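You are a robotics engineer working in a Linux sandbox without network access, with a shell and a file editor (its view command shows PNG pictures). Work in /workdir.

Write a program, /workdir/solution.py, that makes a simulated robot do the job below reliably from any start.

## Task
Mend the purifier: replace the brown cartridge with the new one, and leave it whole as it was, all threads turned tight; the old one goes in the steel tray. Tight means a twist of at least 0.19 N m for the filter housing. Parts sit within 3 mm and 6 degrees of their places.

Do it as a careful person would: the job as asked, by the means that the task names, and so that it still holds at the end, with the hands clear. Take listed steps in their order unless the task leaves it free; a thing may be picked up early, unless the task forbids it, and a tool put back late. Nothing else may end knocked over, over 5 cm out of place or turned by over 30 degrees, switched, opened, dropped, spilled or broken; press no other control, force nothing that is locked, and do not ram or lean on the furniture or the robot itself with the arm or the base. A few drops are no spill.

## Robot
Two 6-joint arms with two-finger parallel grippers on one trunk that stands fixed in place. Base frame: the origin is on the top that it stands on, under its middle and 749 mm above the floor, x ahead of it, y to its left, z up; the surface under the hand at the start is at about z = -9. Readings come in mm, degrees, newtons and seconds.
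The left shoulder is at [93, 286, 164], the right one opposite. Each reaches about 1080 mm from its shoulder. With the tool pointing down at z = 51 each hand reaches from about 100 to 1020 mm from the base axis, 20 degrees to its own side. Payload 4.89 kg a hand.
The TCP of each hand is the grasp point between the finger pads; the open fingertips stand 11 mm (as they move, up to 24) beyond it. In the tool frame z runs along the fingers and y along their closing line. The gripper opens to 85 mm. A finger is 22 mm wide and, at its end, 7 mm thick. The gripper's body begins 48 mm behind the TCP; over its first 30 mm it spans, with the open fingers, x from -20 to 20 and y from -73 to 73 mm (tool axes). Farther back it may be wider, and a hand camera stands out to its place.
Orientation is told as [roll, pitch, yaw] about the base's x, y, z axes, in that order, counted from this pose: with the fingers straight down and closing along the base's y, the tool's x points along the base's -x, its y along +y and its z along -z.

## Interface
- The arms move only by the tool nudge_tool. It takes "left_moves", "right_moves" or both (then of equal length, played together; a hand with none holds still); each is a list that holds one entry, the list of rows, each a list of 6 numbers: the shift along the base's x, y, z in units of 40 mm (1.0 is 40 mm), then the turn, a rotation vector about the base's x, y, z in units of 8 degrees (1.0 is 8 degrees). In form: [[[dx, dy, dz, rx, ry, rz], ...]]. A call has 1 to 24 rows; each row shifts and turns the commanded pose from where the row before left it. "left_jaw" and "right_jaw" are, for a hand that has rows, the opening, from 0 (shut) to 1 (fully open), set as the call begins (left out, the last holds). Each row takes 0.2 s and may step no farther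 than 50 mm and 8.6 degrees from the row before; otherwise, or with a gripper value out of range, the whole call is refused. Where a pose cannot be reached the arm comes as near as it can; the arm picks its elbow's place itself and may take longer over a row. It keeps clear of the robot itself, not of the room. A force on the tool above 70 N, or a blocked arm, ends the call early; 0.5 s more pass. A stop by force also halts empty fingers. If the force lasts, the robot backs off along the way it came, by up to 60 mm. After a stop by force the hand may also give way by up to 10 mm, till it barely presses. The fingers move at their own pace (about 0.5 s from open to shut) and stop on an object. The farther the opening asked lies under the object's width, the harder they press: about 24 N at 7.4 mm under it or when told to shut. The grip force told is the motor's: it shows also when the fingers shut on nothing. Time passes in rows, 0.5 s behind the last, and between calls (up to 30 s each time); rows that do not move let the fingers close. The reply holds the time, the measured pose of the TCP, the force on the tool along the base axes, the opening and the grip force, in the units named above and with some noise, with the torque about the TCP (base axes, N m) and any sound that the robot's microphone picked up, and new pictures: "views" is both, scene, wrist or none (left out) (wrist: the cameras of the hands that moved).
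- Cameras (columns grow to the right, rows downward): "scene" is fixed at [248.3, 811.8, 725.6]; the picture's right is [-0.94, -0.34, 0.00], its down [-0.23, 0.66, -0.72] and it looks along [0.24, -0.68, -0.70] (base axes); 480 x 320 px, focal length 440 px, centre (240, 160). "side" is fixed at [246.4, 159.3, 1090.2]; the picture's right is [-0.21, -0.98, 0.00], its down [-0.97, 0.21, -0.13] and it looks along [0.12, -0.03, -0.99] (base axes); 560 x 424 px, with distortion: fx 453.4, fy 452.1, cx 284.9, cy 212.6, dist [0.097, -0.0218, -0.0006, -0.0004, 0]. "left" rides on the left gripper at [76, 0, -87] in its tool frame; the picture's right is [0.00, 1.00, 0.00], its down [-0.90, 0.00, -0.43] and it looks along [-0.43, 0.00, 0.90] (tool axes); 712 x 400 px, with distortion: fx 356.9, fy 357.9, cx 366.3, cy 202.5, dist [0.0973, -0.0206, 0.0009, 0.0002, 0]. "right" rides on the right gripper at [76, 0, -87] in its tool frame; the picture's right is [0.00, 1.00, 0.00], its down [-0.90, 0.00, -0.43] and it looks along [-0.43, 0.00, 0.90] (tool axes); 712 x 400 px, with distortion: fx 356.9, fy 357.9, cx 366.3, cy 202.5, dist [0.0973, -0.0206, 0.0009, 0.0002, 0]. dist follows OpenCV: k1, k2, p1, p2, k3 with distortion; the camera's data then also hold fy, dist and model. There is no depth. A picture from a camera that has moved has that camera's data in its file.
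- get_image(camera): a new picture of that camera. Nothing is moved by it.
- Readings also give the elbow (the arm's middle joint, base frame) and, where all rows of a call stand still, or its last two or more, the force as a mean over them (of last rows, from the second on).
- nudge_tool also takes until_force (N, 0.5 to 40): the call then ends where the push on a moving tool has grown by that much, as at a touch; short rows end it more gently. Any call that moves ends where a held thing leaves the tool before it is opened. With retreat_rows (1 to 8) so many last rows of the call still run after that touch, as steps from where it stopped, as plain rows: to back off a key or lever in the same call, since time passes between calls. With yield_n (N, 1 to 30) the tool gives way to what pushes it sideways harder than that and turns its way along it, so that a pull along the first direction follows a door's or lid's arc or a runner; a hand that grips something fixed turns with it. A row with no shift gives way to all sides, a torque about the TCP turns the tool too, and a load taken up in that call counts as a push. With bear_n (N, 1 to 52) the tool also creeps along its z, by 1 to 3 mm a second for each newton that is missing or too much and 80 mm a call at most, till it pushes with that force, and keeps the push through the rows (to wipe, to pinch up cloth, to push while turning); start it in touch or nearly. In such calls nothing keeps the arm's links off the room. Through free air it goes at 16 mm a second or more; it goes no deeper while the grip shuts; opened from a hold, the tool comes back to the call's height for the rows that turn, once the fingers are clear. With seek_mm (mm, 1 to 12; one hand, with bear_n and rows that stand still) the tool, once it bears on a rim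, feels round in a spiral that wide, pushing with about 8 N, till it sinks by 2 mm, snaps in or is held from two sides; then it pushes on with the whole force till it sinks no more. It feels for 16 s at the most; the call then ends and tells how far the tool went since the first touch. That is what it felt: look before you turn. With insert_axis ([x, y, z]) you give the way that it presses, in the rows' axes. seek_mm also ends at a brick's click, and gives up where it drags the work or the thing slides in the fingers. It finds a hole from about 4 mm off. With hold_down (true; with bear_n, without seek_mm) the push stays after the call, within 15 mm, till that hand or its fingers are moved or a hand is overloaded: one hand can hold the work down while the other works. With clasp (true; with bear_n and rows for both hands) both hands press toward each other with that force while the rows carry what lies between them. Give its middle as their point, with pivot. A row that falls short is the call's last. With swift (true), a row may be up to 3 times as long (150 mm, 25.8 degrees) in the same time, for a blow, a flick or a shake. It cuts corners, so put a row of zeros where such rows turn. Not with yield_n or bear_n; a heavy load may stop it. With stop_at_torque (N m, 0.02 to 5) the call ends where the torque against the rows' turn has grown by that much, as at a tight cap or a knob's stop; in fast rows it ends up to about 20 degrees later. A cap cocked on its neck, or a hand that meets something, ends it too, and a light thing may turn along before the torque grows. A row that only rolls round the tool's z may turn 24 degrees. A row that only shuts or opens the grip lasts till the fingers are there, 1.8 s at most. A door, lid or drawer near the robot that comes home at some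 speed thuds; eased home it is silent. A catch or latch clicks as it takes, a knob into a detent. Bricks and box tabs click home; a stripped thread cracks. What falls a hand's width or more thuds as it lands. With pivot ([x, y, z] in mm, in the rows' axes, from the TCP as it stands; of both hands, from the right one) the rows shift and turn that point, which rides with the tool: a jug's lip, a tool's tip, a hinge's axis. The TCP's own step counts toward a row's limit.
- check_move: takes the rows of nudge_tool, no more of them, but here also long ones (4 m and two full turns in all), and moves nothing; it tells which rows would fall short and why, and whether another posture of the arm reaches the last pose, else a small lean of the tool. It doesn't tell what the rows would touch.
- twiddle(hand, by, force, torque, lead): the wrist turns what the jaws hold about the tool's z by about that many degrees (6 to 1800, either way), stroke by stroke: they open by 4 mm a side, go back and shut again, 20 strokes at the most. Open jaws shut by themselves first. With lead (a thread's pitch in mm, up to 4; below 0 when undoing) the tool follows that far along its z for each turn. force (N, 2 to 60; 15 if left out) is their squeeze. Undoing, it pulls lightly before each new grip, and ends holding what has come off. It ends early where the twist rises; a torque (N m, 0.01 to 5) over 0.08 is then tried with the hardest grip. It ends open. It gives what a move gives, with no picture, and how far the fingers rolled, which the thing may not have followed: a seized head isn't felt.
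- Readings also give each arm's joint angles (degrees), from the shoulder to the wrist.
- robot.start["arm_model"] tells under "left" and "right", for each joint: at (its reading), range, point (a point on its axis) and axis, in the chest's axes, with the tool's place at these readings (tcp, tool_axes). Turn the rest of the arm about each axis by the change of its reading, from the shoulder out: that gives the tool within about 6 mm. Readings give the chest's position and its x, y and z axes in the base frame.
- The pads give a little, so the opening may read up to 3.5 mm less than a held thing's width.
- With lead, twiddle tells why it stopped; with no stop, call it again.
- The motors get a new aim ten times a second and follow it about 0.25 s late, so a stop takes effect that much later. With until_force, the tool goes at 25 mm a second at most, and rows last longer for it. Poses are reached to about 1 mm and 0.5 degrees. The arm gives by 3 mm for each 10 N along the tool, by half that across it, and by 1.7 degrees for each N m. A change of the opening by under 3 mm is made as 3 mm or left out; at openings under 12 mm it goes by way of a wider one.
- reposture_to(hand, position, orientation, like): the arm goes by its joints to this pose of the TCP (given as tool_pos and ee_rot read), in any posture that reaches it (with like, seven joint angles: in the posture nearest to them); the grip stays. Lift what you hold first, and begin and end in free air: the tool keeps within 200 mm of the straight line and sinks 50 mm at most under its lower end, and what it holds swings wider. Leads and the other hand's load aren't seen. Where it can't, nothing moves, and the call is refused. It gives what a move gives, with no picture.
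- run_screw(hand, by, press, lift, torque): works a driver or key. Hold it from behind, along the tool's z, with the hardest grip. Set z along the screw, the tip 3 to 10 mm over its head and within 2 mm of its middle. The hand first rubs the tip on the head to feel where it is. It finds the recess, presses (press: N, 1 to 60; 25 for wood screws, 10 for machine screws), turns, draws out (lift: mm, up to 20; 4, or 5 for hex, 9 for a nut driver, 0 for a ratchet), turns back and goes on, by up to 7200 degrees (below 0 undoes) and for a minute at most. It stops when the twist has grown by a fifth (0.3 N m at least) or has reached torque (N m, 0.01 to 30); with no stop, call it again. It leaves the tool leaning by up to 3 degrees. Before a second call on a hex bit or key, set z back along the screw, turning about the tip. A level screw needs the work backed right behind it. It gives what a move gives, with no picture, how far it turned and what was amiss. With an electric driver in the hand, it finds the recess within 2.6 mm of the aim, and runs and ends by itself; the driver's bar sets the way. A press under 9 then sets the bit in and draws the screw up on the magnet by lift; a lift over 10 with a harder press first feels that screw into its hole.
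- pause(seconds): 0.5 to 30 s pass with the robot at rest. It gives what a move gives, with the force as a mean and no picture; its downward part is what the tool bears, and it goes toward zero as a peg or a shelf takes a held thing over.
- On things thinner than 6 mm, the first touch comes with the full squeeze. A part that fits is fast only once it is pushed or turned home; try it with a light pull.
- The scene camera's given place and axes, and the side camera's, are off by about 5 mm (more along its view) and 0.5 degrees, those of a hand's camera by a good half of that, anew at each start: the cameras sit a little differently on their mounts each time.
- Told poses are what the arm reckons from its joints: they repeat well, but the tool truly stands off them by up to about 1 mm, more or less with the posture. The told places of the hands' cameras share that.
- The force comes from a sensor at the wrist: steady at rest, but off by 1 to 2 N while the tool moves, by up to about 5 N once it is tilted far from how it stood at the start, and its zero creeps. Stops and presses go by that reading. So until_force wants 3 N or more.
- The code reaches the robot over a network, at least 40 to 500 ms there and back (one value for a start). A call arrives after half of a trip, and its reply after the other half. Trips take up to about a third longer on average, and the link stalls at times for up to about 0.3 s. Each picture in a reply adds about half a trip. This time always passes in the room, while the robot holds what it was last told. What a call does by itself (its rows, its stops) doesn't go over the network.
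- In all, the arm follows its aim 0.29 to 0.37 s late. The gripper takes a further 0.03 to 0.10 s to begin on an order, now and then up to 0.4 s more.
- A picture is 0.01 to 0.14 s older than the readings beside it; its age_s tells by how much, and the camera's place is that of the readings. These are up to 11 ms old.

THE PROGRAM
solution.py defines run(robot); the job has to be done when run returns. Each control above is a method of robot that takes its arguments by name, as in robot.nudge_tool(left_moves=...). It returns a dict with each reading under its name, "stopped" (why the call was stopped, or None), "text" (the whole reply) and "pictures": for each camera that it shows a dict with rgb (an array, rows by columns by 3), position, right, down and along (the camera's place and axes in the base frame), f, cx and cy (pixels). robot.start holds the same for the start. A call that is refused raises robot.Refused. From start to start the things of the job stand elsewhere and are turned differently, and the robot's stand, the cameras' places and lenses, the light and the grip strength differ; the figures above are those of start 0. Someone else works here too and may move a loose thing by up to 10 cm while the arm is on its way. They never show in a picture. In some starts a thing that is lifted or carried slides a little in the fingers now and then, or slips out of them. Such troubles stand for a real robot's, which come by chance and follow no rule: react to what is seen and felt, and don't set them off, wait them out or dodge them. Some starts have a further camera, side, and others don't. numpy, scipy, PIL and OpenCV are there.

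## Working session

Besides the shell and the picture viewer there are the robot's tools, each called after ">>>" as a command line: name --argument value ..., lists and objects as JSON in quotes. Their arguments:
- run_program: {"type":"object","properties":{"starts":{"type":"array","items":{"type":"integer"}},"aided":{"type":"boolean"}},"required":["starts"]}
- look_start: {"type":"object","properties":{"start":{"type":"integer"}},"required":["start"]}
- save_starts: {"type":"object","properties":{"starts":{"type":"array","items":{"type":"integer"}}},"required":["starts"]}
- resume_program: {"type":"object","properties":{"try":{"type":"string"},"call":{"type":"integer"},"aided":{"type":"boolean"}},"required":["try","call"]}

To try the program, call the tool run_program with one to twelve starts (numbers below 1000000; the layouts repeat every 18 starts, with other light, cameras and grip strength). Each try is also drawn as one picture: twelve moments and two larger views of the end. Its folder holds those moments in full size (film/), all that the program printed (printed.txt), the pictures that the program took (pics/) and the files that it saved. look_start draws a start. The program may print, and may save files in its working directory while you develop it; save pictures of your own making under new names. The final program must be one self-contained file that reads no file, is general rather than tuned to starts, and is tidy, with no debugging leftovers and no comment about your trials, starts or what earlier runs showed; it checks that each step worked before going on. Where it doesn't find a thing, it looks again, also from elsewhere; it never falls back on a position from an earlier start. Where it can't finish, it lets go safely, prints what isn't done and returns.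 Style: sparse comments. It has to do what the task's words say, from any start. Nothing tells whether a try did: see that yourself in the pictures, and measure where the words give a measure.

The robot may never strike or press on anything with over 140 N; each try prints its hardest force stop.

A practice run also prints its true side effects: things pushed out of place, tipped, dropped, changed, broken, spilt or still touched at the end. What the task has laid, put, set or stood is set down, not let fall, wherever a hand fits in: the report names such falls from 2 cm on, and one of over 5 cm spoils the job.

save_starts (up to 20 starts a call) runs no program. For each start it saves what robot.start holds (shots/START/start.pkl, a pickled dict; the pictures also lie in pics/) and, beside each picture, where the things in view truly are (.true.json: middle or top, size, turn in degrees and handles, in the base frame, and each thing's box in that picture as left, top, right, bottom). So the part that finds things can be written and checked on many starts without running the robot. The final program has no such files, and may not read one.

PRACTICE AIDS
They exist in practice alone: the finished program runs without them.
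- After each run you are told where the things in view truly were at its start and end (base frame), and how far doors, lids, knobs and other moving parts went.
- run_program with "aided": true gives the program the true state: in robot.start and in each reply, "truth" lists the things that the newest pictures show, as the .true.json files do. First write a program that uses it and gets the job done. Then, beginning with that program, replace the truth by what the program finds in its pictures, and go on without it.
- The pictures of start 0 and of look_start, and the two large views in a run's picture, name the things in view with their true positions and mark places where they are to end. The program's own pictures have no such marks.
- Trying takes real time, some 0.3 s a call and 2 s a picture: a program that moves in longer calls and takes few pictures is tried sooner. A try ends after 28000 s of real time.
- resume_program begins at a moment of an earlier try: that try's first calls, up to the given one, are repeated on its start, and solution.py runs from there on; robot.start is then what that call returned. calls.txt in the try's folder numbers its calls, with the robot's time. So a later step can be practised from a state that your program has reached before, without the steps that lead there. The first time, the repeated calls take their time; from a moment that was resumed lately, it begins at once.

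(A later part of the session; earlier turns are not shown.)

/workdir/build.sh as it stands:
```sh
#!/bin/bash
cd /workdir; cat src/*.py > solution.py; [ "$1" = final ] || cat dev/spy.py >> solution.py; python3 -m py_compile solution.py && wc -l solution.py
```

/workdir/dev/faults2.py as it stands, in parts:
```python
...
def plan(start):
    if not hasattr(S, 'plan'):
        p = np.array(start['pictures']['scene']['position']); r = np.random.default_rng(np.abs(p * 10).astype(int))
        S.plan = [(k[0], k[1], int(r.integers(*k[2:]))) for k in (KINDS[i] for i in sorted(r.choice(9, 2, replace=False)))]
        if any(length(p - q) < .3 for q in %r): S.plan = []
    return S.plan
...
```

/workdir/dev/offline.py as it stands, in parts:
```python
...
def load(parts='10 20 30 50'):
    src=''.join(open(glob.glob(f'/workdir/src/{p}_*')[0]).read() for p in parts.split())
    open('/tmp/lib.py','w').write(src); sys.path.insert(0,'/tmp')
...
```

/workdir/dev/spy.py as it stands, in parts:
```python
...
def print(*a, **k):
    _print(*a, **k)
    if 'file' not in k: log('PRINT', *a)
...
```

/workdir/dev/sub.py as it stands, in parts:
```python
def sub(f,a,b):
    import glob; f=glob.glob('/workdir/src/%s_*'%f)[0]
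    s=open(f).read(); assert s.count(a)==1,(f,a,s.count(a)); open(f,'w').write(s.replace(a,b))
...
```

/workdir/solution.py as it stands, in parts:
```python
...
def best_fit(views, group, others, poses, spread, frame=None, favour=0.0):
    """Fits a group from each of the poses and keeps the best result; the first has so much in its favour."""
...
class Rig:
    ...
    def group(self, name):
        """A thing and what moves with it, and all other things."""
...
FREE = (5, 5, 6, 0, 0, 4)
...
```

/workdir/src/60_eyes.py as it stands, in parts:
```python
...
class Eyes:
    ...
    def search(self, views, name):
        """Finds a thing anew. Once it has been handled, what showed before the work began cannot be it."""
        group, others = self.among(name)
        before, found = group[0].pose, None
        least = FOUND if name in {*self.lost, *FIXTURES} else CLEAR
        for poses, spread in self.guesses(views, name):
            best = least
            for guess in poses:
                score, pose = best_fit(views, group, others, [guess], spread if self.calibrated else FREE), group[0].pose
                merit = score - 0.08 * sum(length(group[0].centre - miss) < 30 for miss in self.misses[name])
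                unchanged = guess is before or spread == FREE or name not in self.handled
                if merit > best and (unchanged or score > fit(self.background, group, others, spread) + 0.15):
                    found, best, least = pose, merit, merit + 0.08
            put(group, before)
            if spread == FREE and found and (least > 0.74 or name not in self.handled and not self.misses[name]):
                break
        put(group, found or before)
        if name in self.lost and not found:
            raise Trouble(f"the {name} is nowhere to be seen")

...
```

```bash
cd /workdir && cat src/10_geometry.py src/20_things.py src/30_arm.py; cat dev/spy.py
```

```text
"""Replace the brown cartridge of the purifier. Units: mm, degrees, N, N m."""
from collections import namedtuple
from contextlib import suppress
from copy import copy
from functools import cached_property
from itertools import islice, product
from operator import itemgetter

import cv2
import numpy as np
from scipy.spatial.transform import Rotation

UP = np.array([0.0, 0.0, 1.0])
DOWN = np.diag([-1.0, 1.0, -1.0])
first = itemgetter(0)


class Trouble(Exception):
    """A step did not work out."""


# ---------------------------------------------------------------- geometry

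def turn(vector):
    return Rotation.from_rotvec(vector, degrees=True).as_matrix()


def turn_of(matrix):
    return Rotation.from_matrix(matrix).as_rotvec(degrees=True)


def length(vector):
    return np.linalg.norm(vector, axis=-1)


def heading(vector):
    return np.degrees(np.arctan2(vector[1], vector[0]))


def wrap(angle):
    return (angle + 180) % 360 - 180


class Pose:
    def __init__(self, p=(0, 0, 0), R=np.eye(3)):
        self.p, self.R = np.array(p, float), np.array(R, float)

    def __call__(self, points):
        return np.asarray(points, float) @ self.R.T + self.p

    def __mul__(self, other):
        return Pose(self(other.p), self.R @ other.R)

    def __add__(self, shift):
        return Pose(self.p + shift, self.R)

    def inverse(self):
        return Pose(-self.R.T @ self.p, self.R.T)

    def back(self, distance):
        return self + -distance * self.R[:, 2]

    def tilt(self):
        return np.degrees(np.arccos(np.clip(self.R[2, 2], -1, 1)))


def level(p, yaw=0.0):
    return Pose(p, turn(yaw * UP))


def spun(angle):
    return level((0, 0, 0), angle)


def tool(p, yaw=0.0, pitch=0.0):
    """A negative pitch points the fingers towards yaw, with the camera below them."""
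    return Pose(p, turn(yaw * UP) @ turn([0, pitch, 0]) @ DOWN)


def line(a, b, step=45.0):
    spin = turn_of(b.R @ a.R.T)
    n = int(max(1, np.ceil(length(b.p - a.p) / step), np.ceil(length(spin) / 8)))
    return [Pose(a.p + (b.p - a.p) * t, turn(spin * t) @ a.R) for t in np.arange(1, n + 1) / n]



# ---------------------------------------------------------------- the things

def circle(n):
    angle = (np.arange(n) + 0.5) * 2 * np.pi / n
    return np.c_[np.cos(angle), np.sin(angle), np.zeros(n)]


FACES = np.r_[circle(16) @ turn([0, 0, 11.25]), [UP, -UP]]


class Part:
    """An upright prism with rounded corners; a single half width makes it a cylinder.

    Its edges are those that show in a picture: the low rim, the high rim and the sides.
    """

    def __init__(self, half, low, high, edges="", colour=None, corner=None, at=(0, 0), solid=True):
        self.edges, self.colour, self.solid = edges, colour, solid
        self.half = np.r_[np.broadcast_to(half, 2), (high - low) / 2]
        self.corner = self.half[0] if corner is None else corner
        self.centre = np.r_[at, (high + low) / 2]
        self.rim = np.sign(circle(96)) * (self.half - self.corner) + self.corner * circle(96) + np.r_[at, 0]
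        self.corners = np.r_[self.rim + low * UP, self.rim + high * UP]

        closed = np.r_[self.rim, self.rim[:1]]
        way = np.r_[0, np.cumsum(length(np.diff(closed, axis=0)))]
        spacing = max(2.5, way[-1] / 110)
        ring = np.transpose([np.interp(np.arange(0, way[-1] - 1, spacing), way, axis) for axis in closed.T])
        along = np.roll(ring, -1, axis=0) - np.roll(ring, 1, axis=0)
        self.rims = [np.c_[ring + z * UP, along] for key, z in (("l", low), ("h", high)) if key in edges]
        self.heights = np.arange(low + spacing / 2, high, spacing)[:, None] * UP
        face = (ring[::2] - self.centre) * [0.75, 0.75, 0] + np.r_[at, 0]
        self.skin = np.vstack([face + low * UP, face + high * UP] + [ring[::4] + z for z in self.heights[1::4]])

    def marks(self, eye):
        """Points on its edges as seen from the eye, each with the edge's direction."""
        if "s" not in self.edges or np.all(np.abs(eye - self.centre)[:2] < self.half[:2]):
            return self.rims
        bearing = wrap(heading((self.rim - eye).T) - heading(self.centre - eye))
        return self.rims + [np.c_[self.rim[i] + self.heights, self.heights * 0 + UP]
                            for i in (bearing.argmin(), bearing.argmax())]


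SPAN, TRAY_FLOOR = 95.0, 3.0
SOCKET_Z, HOUSING_Z, CAGE_Z, STOPPER_Z, BAR_Z = 43.4, 31.7, 48.3, 129.4, 148.0
CARTRIDGE_HEIGHT, CAGE_HEIGHT, CAP_HEIGHT = 83.2, 81.0, 114.7


def housing_parts(x=0.0, z=0.0):
    return [Part(27.7, z + 1.5, z + 11, "ls", at=(x, 0)),
            Part(27.3, z + 11, z + 95, "s", at=(x, 0), solid=False),
            Part(27.6, z + 95, z + CAP_HEIGHT, "lhs", "blue", at=(x, 0)),
            Part(9.6, z + CAP_HEIGHT, z + 129, "s", at=(x, 0)),
            Part(6.6, z + 129, z + 133, "h", at=(x, 0))]


def cartridge_parts(colour):
    return [Part(18.7, 0, CARTRIDGE_HEIGHT, "lhs", colour), Part(7.2, 0, CARTRIDGE_HEIGHT, "lh")]


PLINTH = Part((130, 55), 0, 28.5, "h", "white", corner=3, at=(75, 0))
SHAPES = {
    "plinth": [PLINTH],
    "purifier": [PLINTH, Part(24, 30, SOCKET_Z, "l"),
                 Part((12, 42), 30, 186, corner=12, at=(178, -28), solid=False),
                 Part(23, SOCKET_Z, STOPPER_Z, at=(SPAN, 0)), *housing_parts(SPAN, HOUSING_Z)],
    "housing": housing_parts(),
    "bar": [Part((64.5, 15.1), 0, 8, "lh", "white", corner=0.5), Part((21.6, 6.8), 8, 30, "h", corner=3),
            Part(10.4, 0, 8, "lh", at=(SPAN / 2, 0)), Part(10.4, 0, 8, "lh", at=(-SPAN / 2, 0))],
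    "cage": [Part(23, 0, 5, "l", solid=False), Part(22.5, 5, 34, solid=False),
             Part(23, 34, 68, "l", solid=False), Part(23, 68, CAGE_HEIGHT, "lhs", "green")],
    "stopper": [Part(15, 0, 3, "lh", "orange"), Part(7.5, 3, 13, "hs", "orange")],
    "old": cartridge_parts("brown"),
    "new": cartridge_parts("white"),
    "stand": [Part(44.6, 2, 11.2, "lh", "blue", corner=3), Part(6, 12, 26)],
    "tray": [Part((75, 65), 0, 40, "h", corner=14, solid=False), Part((65, 55), 0, 4, "", "white", corner=10)],
    "leaflet": [Part((210, 152), -3, 0, "h", "white", corner=0.5, at=(0, 152)),
                Part((210, 100), 0, 18, corner=0.5, at=(0, 204), solid=False),
                Part((205, 75), -120, -3, corner=0.5, at=(0, 80)), Part((205, 40), -55, -3, corner=0.5, at=(0, 195)),
                Part((195, 22), -175, -120, corner=0.5, at=(0, 98))],
    "fingers": [Part((10, 4.1), -24, 9.6, "hs", corner=0.3, at=(-0.3, y)) for y in (-46.7, 46.7)],
}

# Of each piece: its width in the fingers, the height of the TCP over its foot, its place on the purifier,
# how far it slides on, how high it may rest there, and where along it it can be taken when it lies.
Piece = namedtuple("Piece", "width grip seat entry slack across")
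PIECES = {
    "bar": Piece(14, 36, (SPAN / 2, 0, BAR_Z), 17, 4, (20, 24)),
    "housing": Piece(56, 112, (0, 0, HOUSING_Z), 111, 11, (80, 105, 45)),
    "cage": Piece(46, 79, (0, 0, CAGE_Z), 78, 4, (53, 73, 25)),
    "stopper": Piece(15, 29, (0, 0, STOPPER_Z), 11, 8, ()),
    "old": Piece(38, 76, (0, 0, SOCKET_Z), 14, 4, (54, 75)),
    "new": Piece(38, 76, (0, 0, SOCKET_Z), 14, 4, (54, 75)),
}
CARTRIDGES = ("old", "new")
FIXTURES = ("purifier", "leaflet", "stand", "tray")
FLOORS = {"purifier": 30, "stand": 12, "tray": TRAY_FLOOR}
TILTS = {**dict.fromkeys(FIXTURES, [0]), **dict.fromkeys(PIECES, [0, 90]), "leaflet": [60], "bar": [0, 109]}


class Thing:
    def __init__(self, name, pose):
        self.name, self.pose, self.parts = name, pose, SHAPES[name]
        self.corners = corners = np.vstack([part.corners[::12] for part in self.parts])
        self.middle = (corners.min(axis=0) + corners.max(axis=0)) / 2
        self.radius = length(corners - self.middle).max()
        self.beads = np.r_[np.c_[corners, np.full(len(corners), 2.0)],
                           [np.r_[part.centre, part.half.min()] for part in self.parts]]
        self.hulls = np.array([(part.corners @ FACES.T).max(axis=0) - 0.7 for part in self.parts if part.solid])

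    @property
    def centre(self):
        return self.pose(self.middle)

    def tipped(self, tilt):
        """Its pose on level ground when tipped about its x, with its middle over the origin."""
        pose = Pose(R=turn([tilt, 0, 0]))
        lowest = pose(self.corners)[:, 2].min() if tilt and self.name in PIECES else 0
        return pose + -np.r_[pose(self.middle)[:2], lowest]

    def marks(self, eye):
        eye = self.pose.inverse()(eye)
        marks = np.vstack([edge for part in self.parts for edge in part.marks(eye)])
        return np.c_[self.pose(marks[:, :3]), marks[:, 3:] @ self.pose.R.T]

    def hides(self, points, eye):
        inverse = self.pose.inverse()
        start = inverse(points) @ FACES.T
        slope = (inverse(eye) @ FACES.T - start + 1e-9)[:, None]
        cut = (self.hulls - start[:, None]) / slope
        return np.any(np.where(slope < 0, cut, 0).max(axis=2) < np.where(slope > 0, cut, 1).min(axis=2), axis=1)


def put(group, pose):
    """Brings the first thing of a group to a pose, and the rest along with it."""
    change = pose * group[0].pose.inverse()
    for thing in group[1:]:
        thing.pose = change * thing.pose
    group[0].pose = pose


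class Obstacles:
    def __init__(self, things):
        pairs = [(thing.pose, part) for thing in things for part in thing.parts]
        self.centre = np.array([pose(part.centre) for pose, part in pairs]).reshape(-1, 1, 3)
        self.axes = np.array([pose.R for pose, _ in pairs]).reshape(-1, 3, 3)
        self.half = np.array([part.half for _, part in pairs]).reshape(-1, 1, 3)
        self.corner = np.array([part.corner for _, part in pairs]).reshape(-1, 1)

    def gaps(self, spheres):
        d = np.abs((spheres[:, :3] - self.centre) @ self.axes) - self.half
        flat = length(np.maximum(d[..., :2] + self.corner[..., None], 0)) - self.corner
        distance = np.hypot(np.maximum(flat, 0), np.maximum(d[..., 2], 0))
        return distance.min(axis=0, initial=1e3) - spheres[:, 3]

# ---------------------------------------------------------------- the arms

def finger_reach(opening):
    """How far the fingertips stand beyond the TCP."""
    return np.sqrt(57.15 ** 2 - (opening / 2 - 5.4) ** 2) - 32.8


def beads(a, b, radius):
    t = np.linspace(0, 1, int(length(np.subtract(b, a)) / radius * 1.5) + 2)[:, None]
    return np.c_[np.multiply(a, 1 - t) + np.multiply(b, t), np.full(len(t), radius)]


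def hand_beads(opening):
    tip, y = finger_reach(opening), opening / 2
    side = np.array([[6, y + 3, tip - 5, 5.5], [-6, y + 3, tip - 5, 5.5], [0, y + 5, tip - 20, 12],
                     [0, y + 12, tip - 40, 17], [0, y / 2 + 31, -56, 22], [0, 26, -82, 27],
                     [80, 8, -97, 28]])
    middle = np.array([[0, 0, -76, 30], [52, 0, -108, 20], [0, 0, -115, 42], [0, 0, -150, 45],
                       [0, 0, -195, 45]])
    return np.r_[side, side * [1, -1, 1, 1], middle]


def placed(pose, spheres):
    return np.c_[pose(spheres[:, :3]), spheres[:, 3]]


def bead_gap(a, b):
    return (length(a[:, None, :3] - b[:, :3]) - a[:, None, 3] - b[:, 3]).min()


class Arm:
    """Kinematics of one arm; the right one is the mirror image of the left."""
    UPPER, FORE, OFFSET, WRIST, TOOL = 425.0, 392.0, 134.0, 100.0, 242.0

    def __init__(self, name, start):
        model = start["arm_model"][name]
        self.mirror = np.array([1, 1 if name == "left" else -1, 1])
        self.root = (np.add(model["point"][0], start["chest position"])) * self.mirror
        self.limits = np.delete(np.array(model["range"]), 2, axis=0) + [4, -4]
        self.limits[2], self.limits[4] = (22, 158), (22, 143)

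    def mirrored(self, pose):
        return Pose(pose.p * self.mirror, pose.R * np.outer(self.mirror, self.mirror))

    def chain(self, joints):
        q = np.radians(joints)
        a = np.array([np.cos(q[0]), -np.sin(q[0]), 0])
        n = np.array([-a[1], a[0], 0])
        slope = q[1] + q[2] - q[3]
        elbow = self.root + self.UPPER * (np.sin(q[1]) * a + np.cos(q[1]) * UP)
        wrist = elbow + self.FORE * (np.sin(q[1] + q[2]) * a + np.cos(q[1] + q[2]) * UP)
        u = np.cos(slope) * a - np.sin(slope) * UP
        w = -np.sin(slope) * a - np.cos(slope) * UP
        z = np.sin(q[4]) * w - np.cos(q[4]) * n
        v = np.sin(q[4]) * n + np.cos(q[4]) * w
        x, y = -np.cos(q[5]) * u - np.sin(q[5]) * v, np.cos(q[5]) * v - np.sin(q[5]) * u
        flange = wrist - self.OFFSET * n + self.WRIST * u
        return n, u, elbow, wrist, flange, Pose(flange + self.TOOL * z, np.c_[x, y, z])

    def pose(self, joints):
        return self.mirrored(self.chain(joints)[-1])

    def joints(self, pose):
        pose = self.mirrored(pose)
        x, y, z = pose.R.T
        flange = pose.p - self.TOOL * z - self.root
        if length(flange[:2]) < self.OFFSET + 25:
            return None
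        swing = np.arctan2(flange[1], flange[0]) + np.arcsin(self.OFFSET / length(flange[:2]))
        a = np.array([np.cos(swing), np.sin(swing), 0])
        bend = np.arccos(np.clip(z[0] * a[1] - z[1] * a[0], -1, 1))
        slope = np.arctan2(-z @ a, -z[2])
        u = np.cos(slope) * a - np.sin(slope) * UP
        wrist = flange - self.WRIST * u
        cosine = ((wrist @ a) ** 2 + wrist[2] ** 2 - self.UPPER ** 2 - self.FORE ** 2) / (
            2 * self.UPPER * self.FORE)
        if abs(cosine) > 0.97:
            return None
        elbow = np.arccos(cosine)
        lift = np.arctan2(wrist @ a, wrist[2]) - np.arctan2(
            self.FORE * np.sin(elbow), self.UPPER + self.FORE * cosine)
        q = np.degrees([-swing, lift, elbow, lift + elbow - slope, bend, np.arctan2(-y @ u, -x @ u)])
        return q if np.all((q > self.limits[:, 0]) & (q < self.limits[:, 1])) else None

    def links(self, joints):
        """Spheres round the foot, round the upper arm, and round the forearm and wrist."""
        n, u, elbow, wrist, flange, pose = self.chain(joints)
        root = self.root
        foot = np.r_[beads(root - 150 * UP, root - 90 * UP, 76), beads(root - 50 * UP, root + 15 * UP, 62)]
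        inner = np.r_[beads(root - 40 * n, root - 158 * n, 60), beads(root - 138 * n, elbow - 138 * n, 52)]
        outer = np.r_[beads(elbow - 150 * n, elbow - 20 * n, 60),
                      beads(elbow - 7 * n, wrist - 7 * n, 42),
                      beads(wrist + 13 * n, wrist - 134 * n, 42),
                      beads(flange - 120 * u, flange - 20 * pose.R[:, 2], 42)]
        return [spheres * np.r_[self.mirror, 1] for spheres in (foot, inner, outer)]



# ---- development only
import sys, time, pickle, traceback
np.set_printoptions(precision=1, suppress=True, linewidth=200)
NAMES = dict(purifier='purifier base', bar='locking bar', housing='filter housing', cage='guard cage', stopper='bore stopper', old='brown cartridge', new='new cartridge', stand='peg stand', tray='steel tray')
MID = dict(bar=16, housing=66.5, cage=40.5, stopper=1, old=41.5, new=41.5, stand=13, tray=20)
class S: log = None; rig = None; score = []; n = 0; rec = []
def log(*a): print('%6.1f' % S.rig.reply['clock'], *a, file=S.log, flush=True)
def err(name):
    if name not in NAMES: return ''
    mid = S.rig.things[name].pose((75, 0, 93) if name == 'purifier' else (0, 0, MID[name]))
    c = [np.array(t['centre']) for t in S.rig.reply.get('truth', []) if t['name'] == NAMES[name]]
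    return 'err %s' % min((mid - p for p in c), key=length) if c else ''
def spy(cls, fn, after):
    old = getattr(cls, fn)
    def new(self, *a, **k):
        before = {n: t.pose for n, t in S.rig.things.items()}; r = 'FAIL'; t = time.process_time()
        try:
            r = old(self, *a, **k); return r
        finally: after(self, a, r, before, time.process_time() - t)
    setattr(cls, fn, new)
_best = best_fit
def best_fit(*a, **k):
    r = _best(*a, **k); S.score.append(r); return r
_look = Eyes.look
def look(self, hand):
    S.view = v = _look(self, hand); S.n += 1; v.n = S.n
    p = dict(self.rig.reply['pictures'][hand.name]); p['rgb'] = cv2.imencode('.png', np.asarray(p['rgb']))[1]
    pickle.dump(dict(pic=p, hand=hand.name, robot=v.robot, pose=vars(hand.pose), mount=vars(v.mount), things={n: vars(t.pose) for n, t in self.things.items()}, lost=list(self.lost), table=self.rig.table, truth=self.rig.reply.get('truth')), open('v%03d.pkl' % S.n, 'wb'))
    return v
Eyes.look = look
def moved(name, before): return S.rig.things[name].pose.p - before[name].p
spy(Eyes, 'confirm', lambda s, a, r, b, t: log(' confirm v%d' % S.n, a[0].name[0], a[1], '%.2f' % S.score[-1], moved(a[1], b), err(a[1]), r or ''))
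spy(Eyes, 'held', lambda s, a, r, b, t: log(' held v%d' % S.n, a[1], '%.2f' % agreement([S.view], *S.rig.group(a[1])), a[0].load[a[1]].p, np.degrees(a[0].load[a[1]].R[:2, 2]), 'open %.1f' % a[0].opening, err(a[1]), '%.1fs' % t))
spy(Eyes, 'search', lambda s, a, r, b, t: log(' search', a[1], '%.2f' % agreement(a[0], *s.among(a[1])), s.things[a[1]].pose.p, 'tilt %.0f' % s.things[a[1]].pose.tilt(), err(a[1]), r or '', '%.0fs' % t))
spy(Eyes, 'mount_by_fingers', lambda s, a, r, b, t: log(' mount', a[0].name, '%.2f' % S.score[-1], s.mounts[a[0]].p, len(a[1])))
spy(Eyes, 'calibrate', lambda s, a, r, b, t: log(' calibrate', moved('purifier', b), s.things['purifier'].pose.p, err('bar'), r or ''))
spy(Hand, 'touch', lambda s, a, r, b, t: r and log('  touch', sys._getframe(2).f_code.co_name, s.pose.p - a[0].p, s.read('wrist_force'), r))
spy(Hand, 'twist', lambda s, a, r, b, t: log('  twist %.2f' % r, s.read('wrist_force'), '%.1f' % s.joints[5]))
spy(Worker, 'stroke', lambda s, a, r, b, t: log('  stroke', r and np.round(r), a[0].pose.p, a[0].read('wrist_force'), a[0].read('wrist_torque')[2]))
spy(Worker, 'close', lambda s, a, r, b, t: log('  close', a[1], '%.1f' % a[0].opening, a[0].read('gripper_force'), a[0].read('wrist_force'), r or ''))
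def heard(s, a, r, b, t):
    for l in S.rig.reply['text'].split('\n'):
        if any(w in l for w in ('thud', 'click', 'crack', 'sound', 'left the', 'out of reach', 'blocked', 'above 70')): log('  TEXT', l[:200])
        if l.startswith('stops so far') and l != getattr(S, 'stops', l[:0]) and ': 0' not in l: S.stops = l; log('  FORCE STOP', l, S.rig.reply['stopped'], [f.name for f in traceback.extract_stack()[-9:]], s.pose.p, S.rig.reply['text'][:300])
spy(Hand, 'follow', heard)
_attempt = Job.attempt
def attempt(self, what, *a):
    S.rig = self.rig; log('STEP', what); return _attempt(self, what, *a)
Job.attempt = attempt
_print = print
def print(*a, **k):
    _print(*a, **k)
    if 'file' not in k: log('PRINT', *a)
_run = run
def run(robot):
    S.log = open('log.txt', 'w')
    try: _run(robot)
    except Exception: log(traceback.format_exc()); raise
spy(Worker, 'set_down', lambda s, a, r, b, t: log(' set_down', a[0].name[0], a[1], a[2].p, 'tilt %.0f' % a[2].tilt(), r or ''))
```

```bash
cd /workdir && cat src/40_vision.py
```

```text
# ---------------------------------------------------------------- pictures

BINS, TILE = 8, 96
CLEAR, FOUND, CONFIRMED = 0.62, 0.5, 0.4
HEADINGS = {("purifier", 0): range(0, 360, 4), ("leaflet", 60): range(-44, 45, 2), ("stand", 0): range(0, 90, 9),
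            ("tray", 0): range(0, 180, 6), ("bar", 0): range(-90, 90, 6),
            ("old", 90): range(0, 180, 9), ("new", 90): range(0, 180, 9)}
TIPS = Pose((0, 27, 120))  # the middle between the open fingertips, in a hand camera's frame


def ramp(value, zero, one):
    return np.clip((value - zero) / (one - zero), 0, 1)


def sample(image, pixels):
    return cv2.remap(image, pixels.astype(np.float32), None, cv2.INTER_LINEAR, borderMode=cv2.BORDER_REPLICATE)


def passes(points, eye, spheres):
    """Which sight lines pass through which spheres."""
    sight, centres = points - eye, spheres[:, :3] - eye
    reach = length(sight)[:, None]
    along = sight @ centres.T / reach
    nearest = np.clip(along, 0, reach)
    return length(centres) ** 2 - 2 * along * nearest + nearest ** 2 < spheres[:, 3] ** 2


class View:
    def __init__(self, picture, mount, robot):
        axes = Rotation.from_matrix(np.c_[picture["right"], picture["down"], picture["along"]])
        self.told = Pose(picture["position"], axes.as_matrix())
        self.remount(mount)
        self.focal = np.array([picture["f"], picture.get("fy", picture["f"])])
        self.middle = np.array([picture["cx"], picture["cy"]])
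        self.lens = picture.get("dist", np.zeros(5))
        self.robot = robot[length(robot[:, :3] - self.camera.p) > robot[:, 3] + 15]
        self.rgb = cv2.GaussianBlur(np.asarray(picture["rgb"], np.float32), (0, 0), 0.8)
        self.size = np.array(self.rgb.shape[1::-1])

        tones = self.rgb @ np.array([[1 / 3, 1, -0.6], [1 / 3, 0, 1.2], [1 / 3, -1, -0.6]], np.float32)
        dx, dy = (cv2.Scharr(tones, -1, *order, scale=1 / 32) for order in ((1, 0), (0, 1)))
        self.tensor = np.dstack([(dx * dx).sum(2), (dx * dy).sum(2), (dy * dy).sum(2)])
        grain = np.sqrt(np.percentile(self.tensor[::3, ::3, 0] + self.tensor[::3, ::3, 2], 30))
        self.floor = np.float32(0.7 * grain) + 0.01 * cv2.blur(tones[..., 0], (9, 9))

    def remount(self, mount):
        self.mount, self.camera = mount, self.told * mount
        self.inverse = self.camera.inverse()

    def project(self, points):
        local = self.inverse(points)
        x, y = np.clip(local[..., :2] / np.maximum(local[..., 2:], 1e-3), -1.4, 1.4).T
        k1, k2, p1, p2, k3 = self.lens
        r2 = x * x + y * y
        radial = 1 + r2 * (k1 + r2 * (k2 + r2 * k3)) + 2 * (p1 * y + p2 * x)
        return np.array([x * radial + p2 * r2, y * radial + p1 * r2]).T * self.focal + self.middle

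    def at(self, image, points):
        u, v = np.clip(np.rint(self.project(points)), 0, self.size - 1).astype(int).T
        return image[v, u]

    def swept(self, points, shifts):
        """The flat pixel index of each point at each level shift."""
        pixels = self.project(points)
        slopes = np.dstack([self.project(points + axis) - pixels for axis in np.eye(3)[:2]])
        u, v = (np.clip(slopes[:, i] @ shifts.T + pixels[:, i:i + 1] + 0.5, 0, self.size[i] - 1).astype(int)
                for i in (0, 1))
        return v * self.size[0] + u

    def inside(self, pixels):
        return np.all((pixels > 3) & (pixels < self.size - 4), axis=-1)

    def shows(self, points, things):
        eye = self.camera.p
        shown = self.inside(self.project(points))
        shown[shown] = ~passes(points[shown], eye, self.robot).any(axis=1)
        for thing in things:
            near = shown & passes(points, eye, np.r_[thing.centre, thing.radius][None])[:, 0]
            if near.any():
                shown[near] = ~thing.hides(points[near], eye)
        return shown

    def outline(self, group, others, stride=1):
        """The edge points of a group that should show, their pixels and their normals there."""
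        marks = np.vstack([thing.marks(self.camera.p) for thing in group])[::stride]
        marks = marks[self.shows(marks[:, :3], group + others)]
        pixels = self.project(marks[:, :3])
        along = self.project(marks[:, :3] + 0.1 * marks[:, 3:]) - pixels
        return marks[:, :3], pixels, along[:, ::-1] * [1, -1] / (length(along)[:, None] + 1e-9)

    @staticmethod
    def across(tensor, c, s):
        """How much more the picture changes in the direction (c, s) than square to it."""
        xx, xy, yy = np.moveaxis(tensor, -1, 0)
        power = np.abs(xx * c * c + 2 * xy * c * s + yy * s * s)
        return np.sqrt(power) - 0.8 * np.sqrt(np.abs(xx + yy - power))

    def edges(self, pixels, normals, reach):
        """How far along each normal the nearest clear edge lies, and how clear it is."""
        steps, rows = np.arange(-reach - 1.0, reach + 2), np.arange(len(pixels))
        tensor = sample(self.tensor, pixels[:, None] + steps[:, None] * normals[:, None])
        contrast = self.across(tensor, normals[:, :1], normals[:, 1:]) / sample(self.floor, pixels[:, None])
        before, here, after = contrast[:, :-2], contrast[:, 1:-1], contrast[:, 2:]
        peaks = np.maximum(here, 0) * (here > before) * (here >= after)
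        best = rows, np.argmax(peaks / (peaks + 4) * np.exp(-0.7 * (steps[1:-1] / reach) ** 2), axis=1)
        bend = np.maximum(2 * here - before - after, 1e-6)[best]
        offset = steps[1:-1][best[1]] + np.clip((after - before)[best] / (2 * bend), -0.5, 0.5)
        return offset, ramp(peaks[best], 0.7, 2.0)

    @cached_property
    def edge_maps(self):
        tensor = self.tensor / self.floor[..., None] ** 2
        angles = np.arange(BINS, dtype=np.float32) * np.float32(np.pi / BINS)
        maps = (ramp(self.across(tensor, np.cos(a), np.sin(a)), 1.0, 3.5) for a in angles)
        return np.array([cv2.blur(cv2.dilate((255 * m).astype(np.uint8), None), (3, 3)) for m in maps])

    @cached_property
    def colours(self):
        r, g, b = np.moveaxis(np.log(cv2.blur(self.rgb, (3, 3)) + 6), 2, 0)
        warmth = r - b
        wood = np.percentile(warmth[::4, ::4], 70)
        return {"blue": ramp(warmth, 0.05, -0.15),
                "green": ramp(g - np.maximum(r, b), 0.03, 0.15),
                "orange": ramp(warmth, 0.3, 0.6) * ramp(r - g, 0.1, 0.25),
                "brown": ramp(warmth, 0.2, 0.45) * ramp(r - g, 0.0, 0.1),
                "white": ramp(warmth, max(wood, 0.25), max(wood, 0.25) - 0.16) * ramp(warmth, -0.25, -0.1)}


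def agreement(views, group, others):
    """From 0 to 1, how well the views bear out the edges and colours of a group where it stands."""
    hits, tints = [np.zeros(24)], [np.full(1, 0.5)]
    for view in views:
        points, pixels, normals = view.outline(group, others)
        if len(points):
            offset, clear = view.edges(pixels, normals, 3)
            tolerance = 1.1 + 0.6 * view.focal[0] / length(points - view.camera.p)
            hits.append(clear * (np.abs(offset) < tolerance))
        tints += [view.at(view.colours[colour], skin) for colour, skin in patches(view, group, others)]
    return np.concatenate(hits).mean() * ramp(np.concatenate(tints).mean(), -0.2, 0.6)


def patches(view, group, others):
    for thing in group:
        for part in thing.parts:
            if part.colour:
                skin = thing.pose(part.skin)
                yield part.colour, skin[view.shows(skin, group + others)]


def fit(views, group, others, spread, frame=None, askew=0.0):
    """Moves a group as one till its edges lie on those in the views, and tells how well they agree.

    The spread is how far it is likely to be off, along and about the axes of the frame. A camera
    that may sit askew by so many degrees is set right as well.
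    """
    frame = frame or Pose(group[0].centre)
    prior, total = np.diag(1 / (np.square([*spread, askew, askew, askew]) + 1e-8)), np.zeros(9)
    for reach in (8, 5, 3, 2, 2):
        rows = [np.zeros((0, 11))]
        for view in views:
            points, pixels, normals = view.outline(group, others)
            if len(points):
                moves = [*frame.R.T] + [np.cross(np.radians(axis), points - pivot.p)
                                        for pivot in (frame, view.camera * TIPS) for axis in pivot.R.T]
                slopes = [((view.project(points + 0.1 * m) - pixels) * normals).sum(axis=1) * 10 for m in moves]
                rows.append(np.transpose([*slopes, *view.edges(pixels, normals, reach)]))
        rows = np.vstack(rows)
        slopes, offset, clear, step = rows[:, :9], rows[:, 9], rows[:, 10], np.zeros(9)
        for scale in (1.0, 0.6, 0.4, 0.3):
            weighted = slopes.T * clear / (1 + ((offset - slopes @ step) / (scale * (reach + 1))) ** 2) ** 2 / 4
            step = np.linalg.solve(weighted @ slopes + prior, weighted @ offset - prior @ total)
        total += step
        put(group, frame * Pose(step[:3], turn(step[3:6])) * frame.inverse() * group[0].pose)
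        for view in views:
            view.remount(view.mount * TIPS * Pose(R=turn(-step[6:])) * TIPS.inverse())
    return agreement(views, group, others)


def slide(views, group, others, reach, step):
    """The level shift at which a group matches best, and a rough score for it."""
    ticks = np.arange(-(reach // step), reach // step + 1) * step
    shifts = np.array(list(product(ticks, ticks)), np.float32)
    edges, tints = [np.zeros((30, len(shifts)), np.uint8)], [np.full((1, len(shifts)), 128, np.uint8)]
    for view in views:
        points, _, normals = view.outline(group, others, 2)
        if len(points) > 5:
            bins = np.rint(heading(normals.T) * BINS / 180).astype(int) % BINS
            edges.append(view.edge_maps.take(view.swept(points, shifts) + bins[:, None] * view.size.prod()))
            for colour, skin in patches(view, group, others):
                tints.append(255 * view.colours[colour].take(view.swept(skin[::3], shifts)))
    scores = np.vstack(edges).mean(axis=0) * (50 + np.vstack(tints).mean(axis=0))
    return scores.max(), np.r_[shifts[scores.argmax()], 0]


def best_fit(views, group, others, poses, spread, frame=None, favour=0.0):
    """Fits a group from each of the poses and keeps the best result; the first has so much in its favour."""
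    results = [(0.0, 0.0, group[0].pose)]
    for i, pose in enumerate(poses):
        put(group, pose)
        score = fit(views, group, others, spread, frame)
        results.append((score + favour * (i == 0 and score > CONFIRMED), score, group[0].pose))
    _, score, pose = max(results, key=first)
    put(group, pose)
    return score


def leading(found, count):
    return [pose for _, pose in sorted(found, key=first, reverse=True)[:count]]


def resting(views, group, others, ground, tilts):
    """The most likely poses of a group that rests on any of these ground points, at any of these tilts."""
    lead, obstacles, found = group[0], Obstacles([thing for thing in others if thing.name != "tray"]), []
    before, part = lead.pose, [part for part in lead.parts if part.colour][-1]
    core = (0.7 * lead.beads + 0.3 * np.r_[lead.middle, 0]) * [1, 1, 1, 0]
    for tilt in tilts:
        posture = lead.tipped(tilt)
        posture += posture(part.centre) * [-1, -1, 0]
        probes = ground + posture(part.centre)
        votes = sum(v.shows(probes, others) * (v.at(v.colours[part.colour], probes) - 0.35) for v in views)
        tiles = np.c_[TILE * np.rint(ground[:, :2] / TILE), ground[:, 2]]
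        yaws = HEADINGS.get((lead.name, tilt), range(0, 360, 9) if tilt else [0])
        for tile, yaw in product(np.unique(tiles[votes > 0], axis=0), yaws):
            put(group, level(tile, heading(before.R[:, 0]) + yaw) * posture)
            score, shift = slide(views, group, others, TILE / 2, 4)
            inside = placed(lead.pose + shift, core)
            if min(obstacles.gaps(inside).min(), bead_gap(inside, views[0].robot)) > 0:
                found.append((score, lead.pose + shift))
    put(group, before)
    return leading(found, 25)


def lodged(views, group, others, floor, tilts):
    """The most likely poses of a group that was caught somewhere on its way straight down."""
    lead, obstacles, found = group[0], Obstacles([thing for thing in others if thing.name == "purifier"]), []
    before, centre = lead.pose, level(lead.centre, heading(lead.pose.R[:, 0]))
    leans = [turn(tilt * axis) for tilt in tilts for axis in circle(12 if tilt else 1)]
    for drop, lean in product(np.arange(-8, centre.p[2] - floor, 4), leans):
        put(group, centre * Pose(-drop * UP, lean) * Pose(-lead.middle))
        score, shift = slide(views, group, others, 27, 3)
        if obstacles.gaps(np.r_[lead.centre + shift, 0][None])[0] > 0:
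            found.append((score, lead.pose + shift))
    put(group, before)
    return leading(found, 5 * len(tilts))


def table_top(views, things, height):
    """Grid points on the table, and those of them round which only bare wood shows."""
    xs, ys = range(60, 760, 10), range(-560, 760, 10)
    grid, wood = np.array(list(product(xs, ys, [height]))), np.zeros((len(xs), len(ys)), np.uint8)
    for view in views:
        shown = cv2.erode(np.uint8(view.shows(grid, things)).reshape(wood.shape), None)
        r, g, b = np.log(view.at(cv2.blur(view.rgb, (5, 5)), grid) + 6).T
        tones = np.c_[r - g, r - b, g]
        off = tones - np.median(tones[shown.ravel() > 0], axis=0)
        steep = np.sqrt(view.at(cv2.dilate(view.tensor[..., ::2].sum(axis=2), np.ones((7, 7))), grid)) / np.exp(g)
        odd = (off[:, 0] > 0.3) | (r - b < 0) | (np.abs(off[:, 2]) > 0.9) | (steep > 0.16)
        wood |= shown & ~cv2.dilate(shown & odd.reshape(wood.shape), np.ones((5, 5)))
    margin = 10 * cv2.distanceTransform(np.pad(wood, 1), cv2.DIST_L2, 5)[1:-1, 1:-1]
    top = cv2.fillConvexPoly(0 * wood, cv2.convexHull(cv2.findNonZero(np.uint8(margin > 25))), 1)
    return grid[cv2.dilate(top, np.ones((5, 5))).ravel() > 0], grid[margin.ravel() > 25]
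```

```bash
cd /workdir && awk 'length>120{print FILENAME": "FNR": "length}' src/*.py; cat dev/sub.py; ls runs | tail -20; cat runs/041_start1009/printed.txt; cat runs/041_start1010/printed.txt
```

```text
src/60_eyes.py: 107: 121
def sub(f,a,b):
    import glob; f=glob.glob('/workdir/src/%s_*'%f)[0]
    s=open(f).read(); assert s.count(a)==1,(f,a,s.count(a)); open(f,'w').write(s.replace(a,b))
def between(f,a,b,new):
    import glob; f=glob.glob('/workdir/src/%s_*'%f)[0]; s=open(f).read(); assert s.count(a)==1,(a,s.count(a)); i=s.index(a); j=s.index(b,i); open(f,'w').write(s[:i]+new+s[j:])
033_start518
033_start521
034_start514
035_start514
036_start514
037_start514
038_start514
039_start43
040_start516
041_start1008
041_start1009
041_start1010
041_start1011
041_start1012
041_start1013
041_start1014
041_start1016
041_start1017
041_start1018
041_start1025
Trying to put the locking bar back: the bar is not where it was
Trying to put the locking bar back: the bar does not go onto its seat
The cartridge is replaced and the purifier is closed.
Trying to draw the stopper: the cage cannot be reached: the fingers met something
The cartridge is replaced and the purifier is closed.
```

```bash
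cd /workdir/dev && python3 - <<'E'
from sub import *
sub(60,'''            best = least
            for guess in poses:
                score, pose = best_fit(views, group, others, [guess], spread if self.calibrated else FREE), group[0].pose
''','''            best = least
            for guess in poses:
                score = best_fit(views, group, others, [guess], spread if self.calibrated else FREE)
                pose = group[0].pose
''')
E
cd /workdir && ./build.sh && python3 dev/faults2.py 041_start1009 041_start1010 041_start1018 && python3 -m py_compile solution.py && python3 - <<'E'
import pickle, solution as s, numpy as np
st=pickle.load(open('shots/18/start.pkl','rb'))
print(s.plan(st))
E
```

```text
1578 solution.pyTraceback (most recent call last):
  File "<stdin>", line 2, in <module>
FileNotFoundError: [Errno 2] No such file or directory: 'shots/18/start.pkl'
```

```bash
cd /workdir && ls shots | head -50 | tr '\n' ' '; python3 - <<'E'
import pickle, solution as s, numpy as np,glob
for f in glob.glob('shots/*/start.pkl')[:4]:
    st=pickle.load(open(f,'rb'))
    if hasattr(s.S,'plan'): del s.S.plan
    print(s.plan(st))
E
tail -30 solution.py
```

```text
0 1 10 100 101 102 103 104 105 106 107 109 11 111 112 113 114 116 117 118 12 120 122 124 125 127 13 130 132 133 134 135 14 143 145 15 150 151 153 16 163 168 17 171 186 187 2 204 205 223 [('brown', 'old', 10), ('tight', 'housing', 24)]
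[('cage off', 'cage', 23), ('tight', 'housing', 28)]
[('bar off', 'bar', 10), ('tight', 'housing', 29)]
[('stand the new', 'new', 18), ('bar back', 'bar', 10)]
    if 'file' not in k: log('PRINT', *a)
_run = run
def run(robot):
    S.log = open('log.txt', 'w')
    try: _run(robot)
    except Exception: log(traceback.format_exc()); raise
spy(Worker, 'set_down', lambda s, a, r, b, t: log(' set_down', a[0].name[0], a[1], a[2].p, 'tilt %.0f' % a[2].tilt(), r or ''))

KINDS = [('stand the new','new',10,22),('bar off','bar',6,14),('unscrew','housing',22,35),('cage off','cage',16,27),('brown','old',5,16),('new cartridge in','new',6,14),('cage back','cage',15,26),('tight','housing',20,33),('bar back','bar',7,15)]
def plan(start):
    if not hasattr(S, 'plan'):
        p = np.array(start['pictures']['scene']['position']); r = np.random.default_rng(np.abs(p * 10).astype(int))
        S.plan = [(k[0], k[1], int(r.integers(*k[2:]))) for k in (KINDS[i] for i in sorted(r.choice(9, 2, replace=False)))]
        if any(length(p - q) < .3 for q in [[964.7, 284.3, 739.1], [743.4, 436.0, 918.8], [1265.9, 312.7, 961.7]]): S.plan = []
    return S.plan
_follow2, _attempt2 = Hand.follow, Job.attempt
def attempt2(self, what, *a):
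    S.what, S.rows = what, 0; return _attempt2(self, what, *a)
Job.attempt = attempt2
def follow2(self, poses, jaw=None, **k):
    todo = plan(self.rig.robot.start)
    if todo and todo[0][0] in S.what and todo[0][1] in self.load:
        n = todo[0][2] - S.rows; S.rows += len(poses)
        if n < len(poses) and 'views' not in k:
            if n > 0 and not _follow2(self, poses[:n], jaw, **k): return False
            log('DROP', todo.pop(0), self.pose.p); w = self.opening
            _follow2(self, [self.aim], w + 5); _follow2(self, [self.aim], w - 14)
            self.rig.reply['stopped'] = 'dropped'; return False
    return _follow2(self, poses, jaw, **k)
Hand.follow = follow2
```

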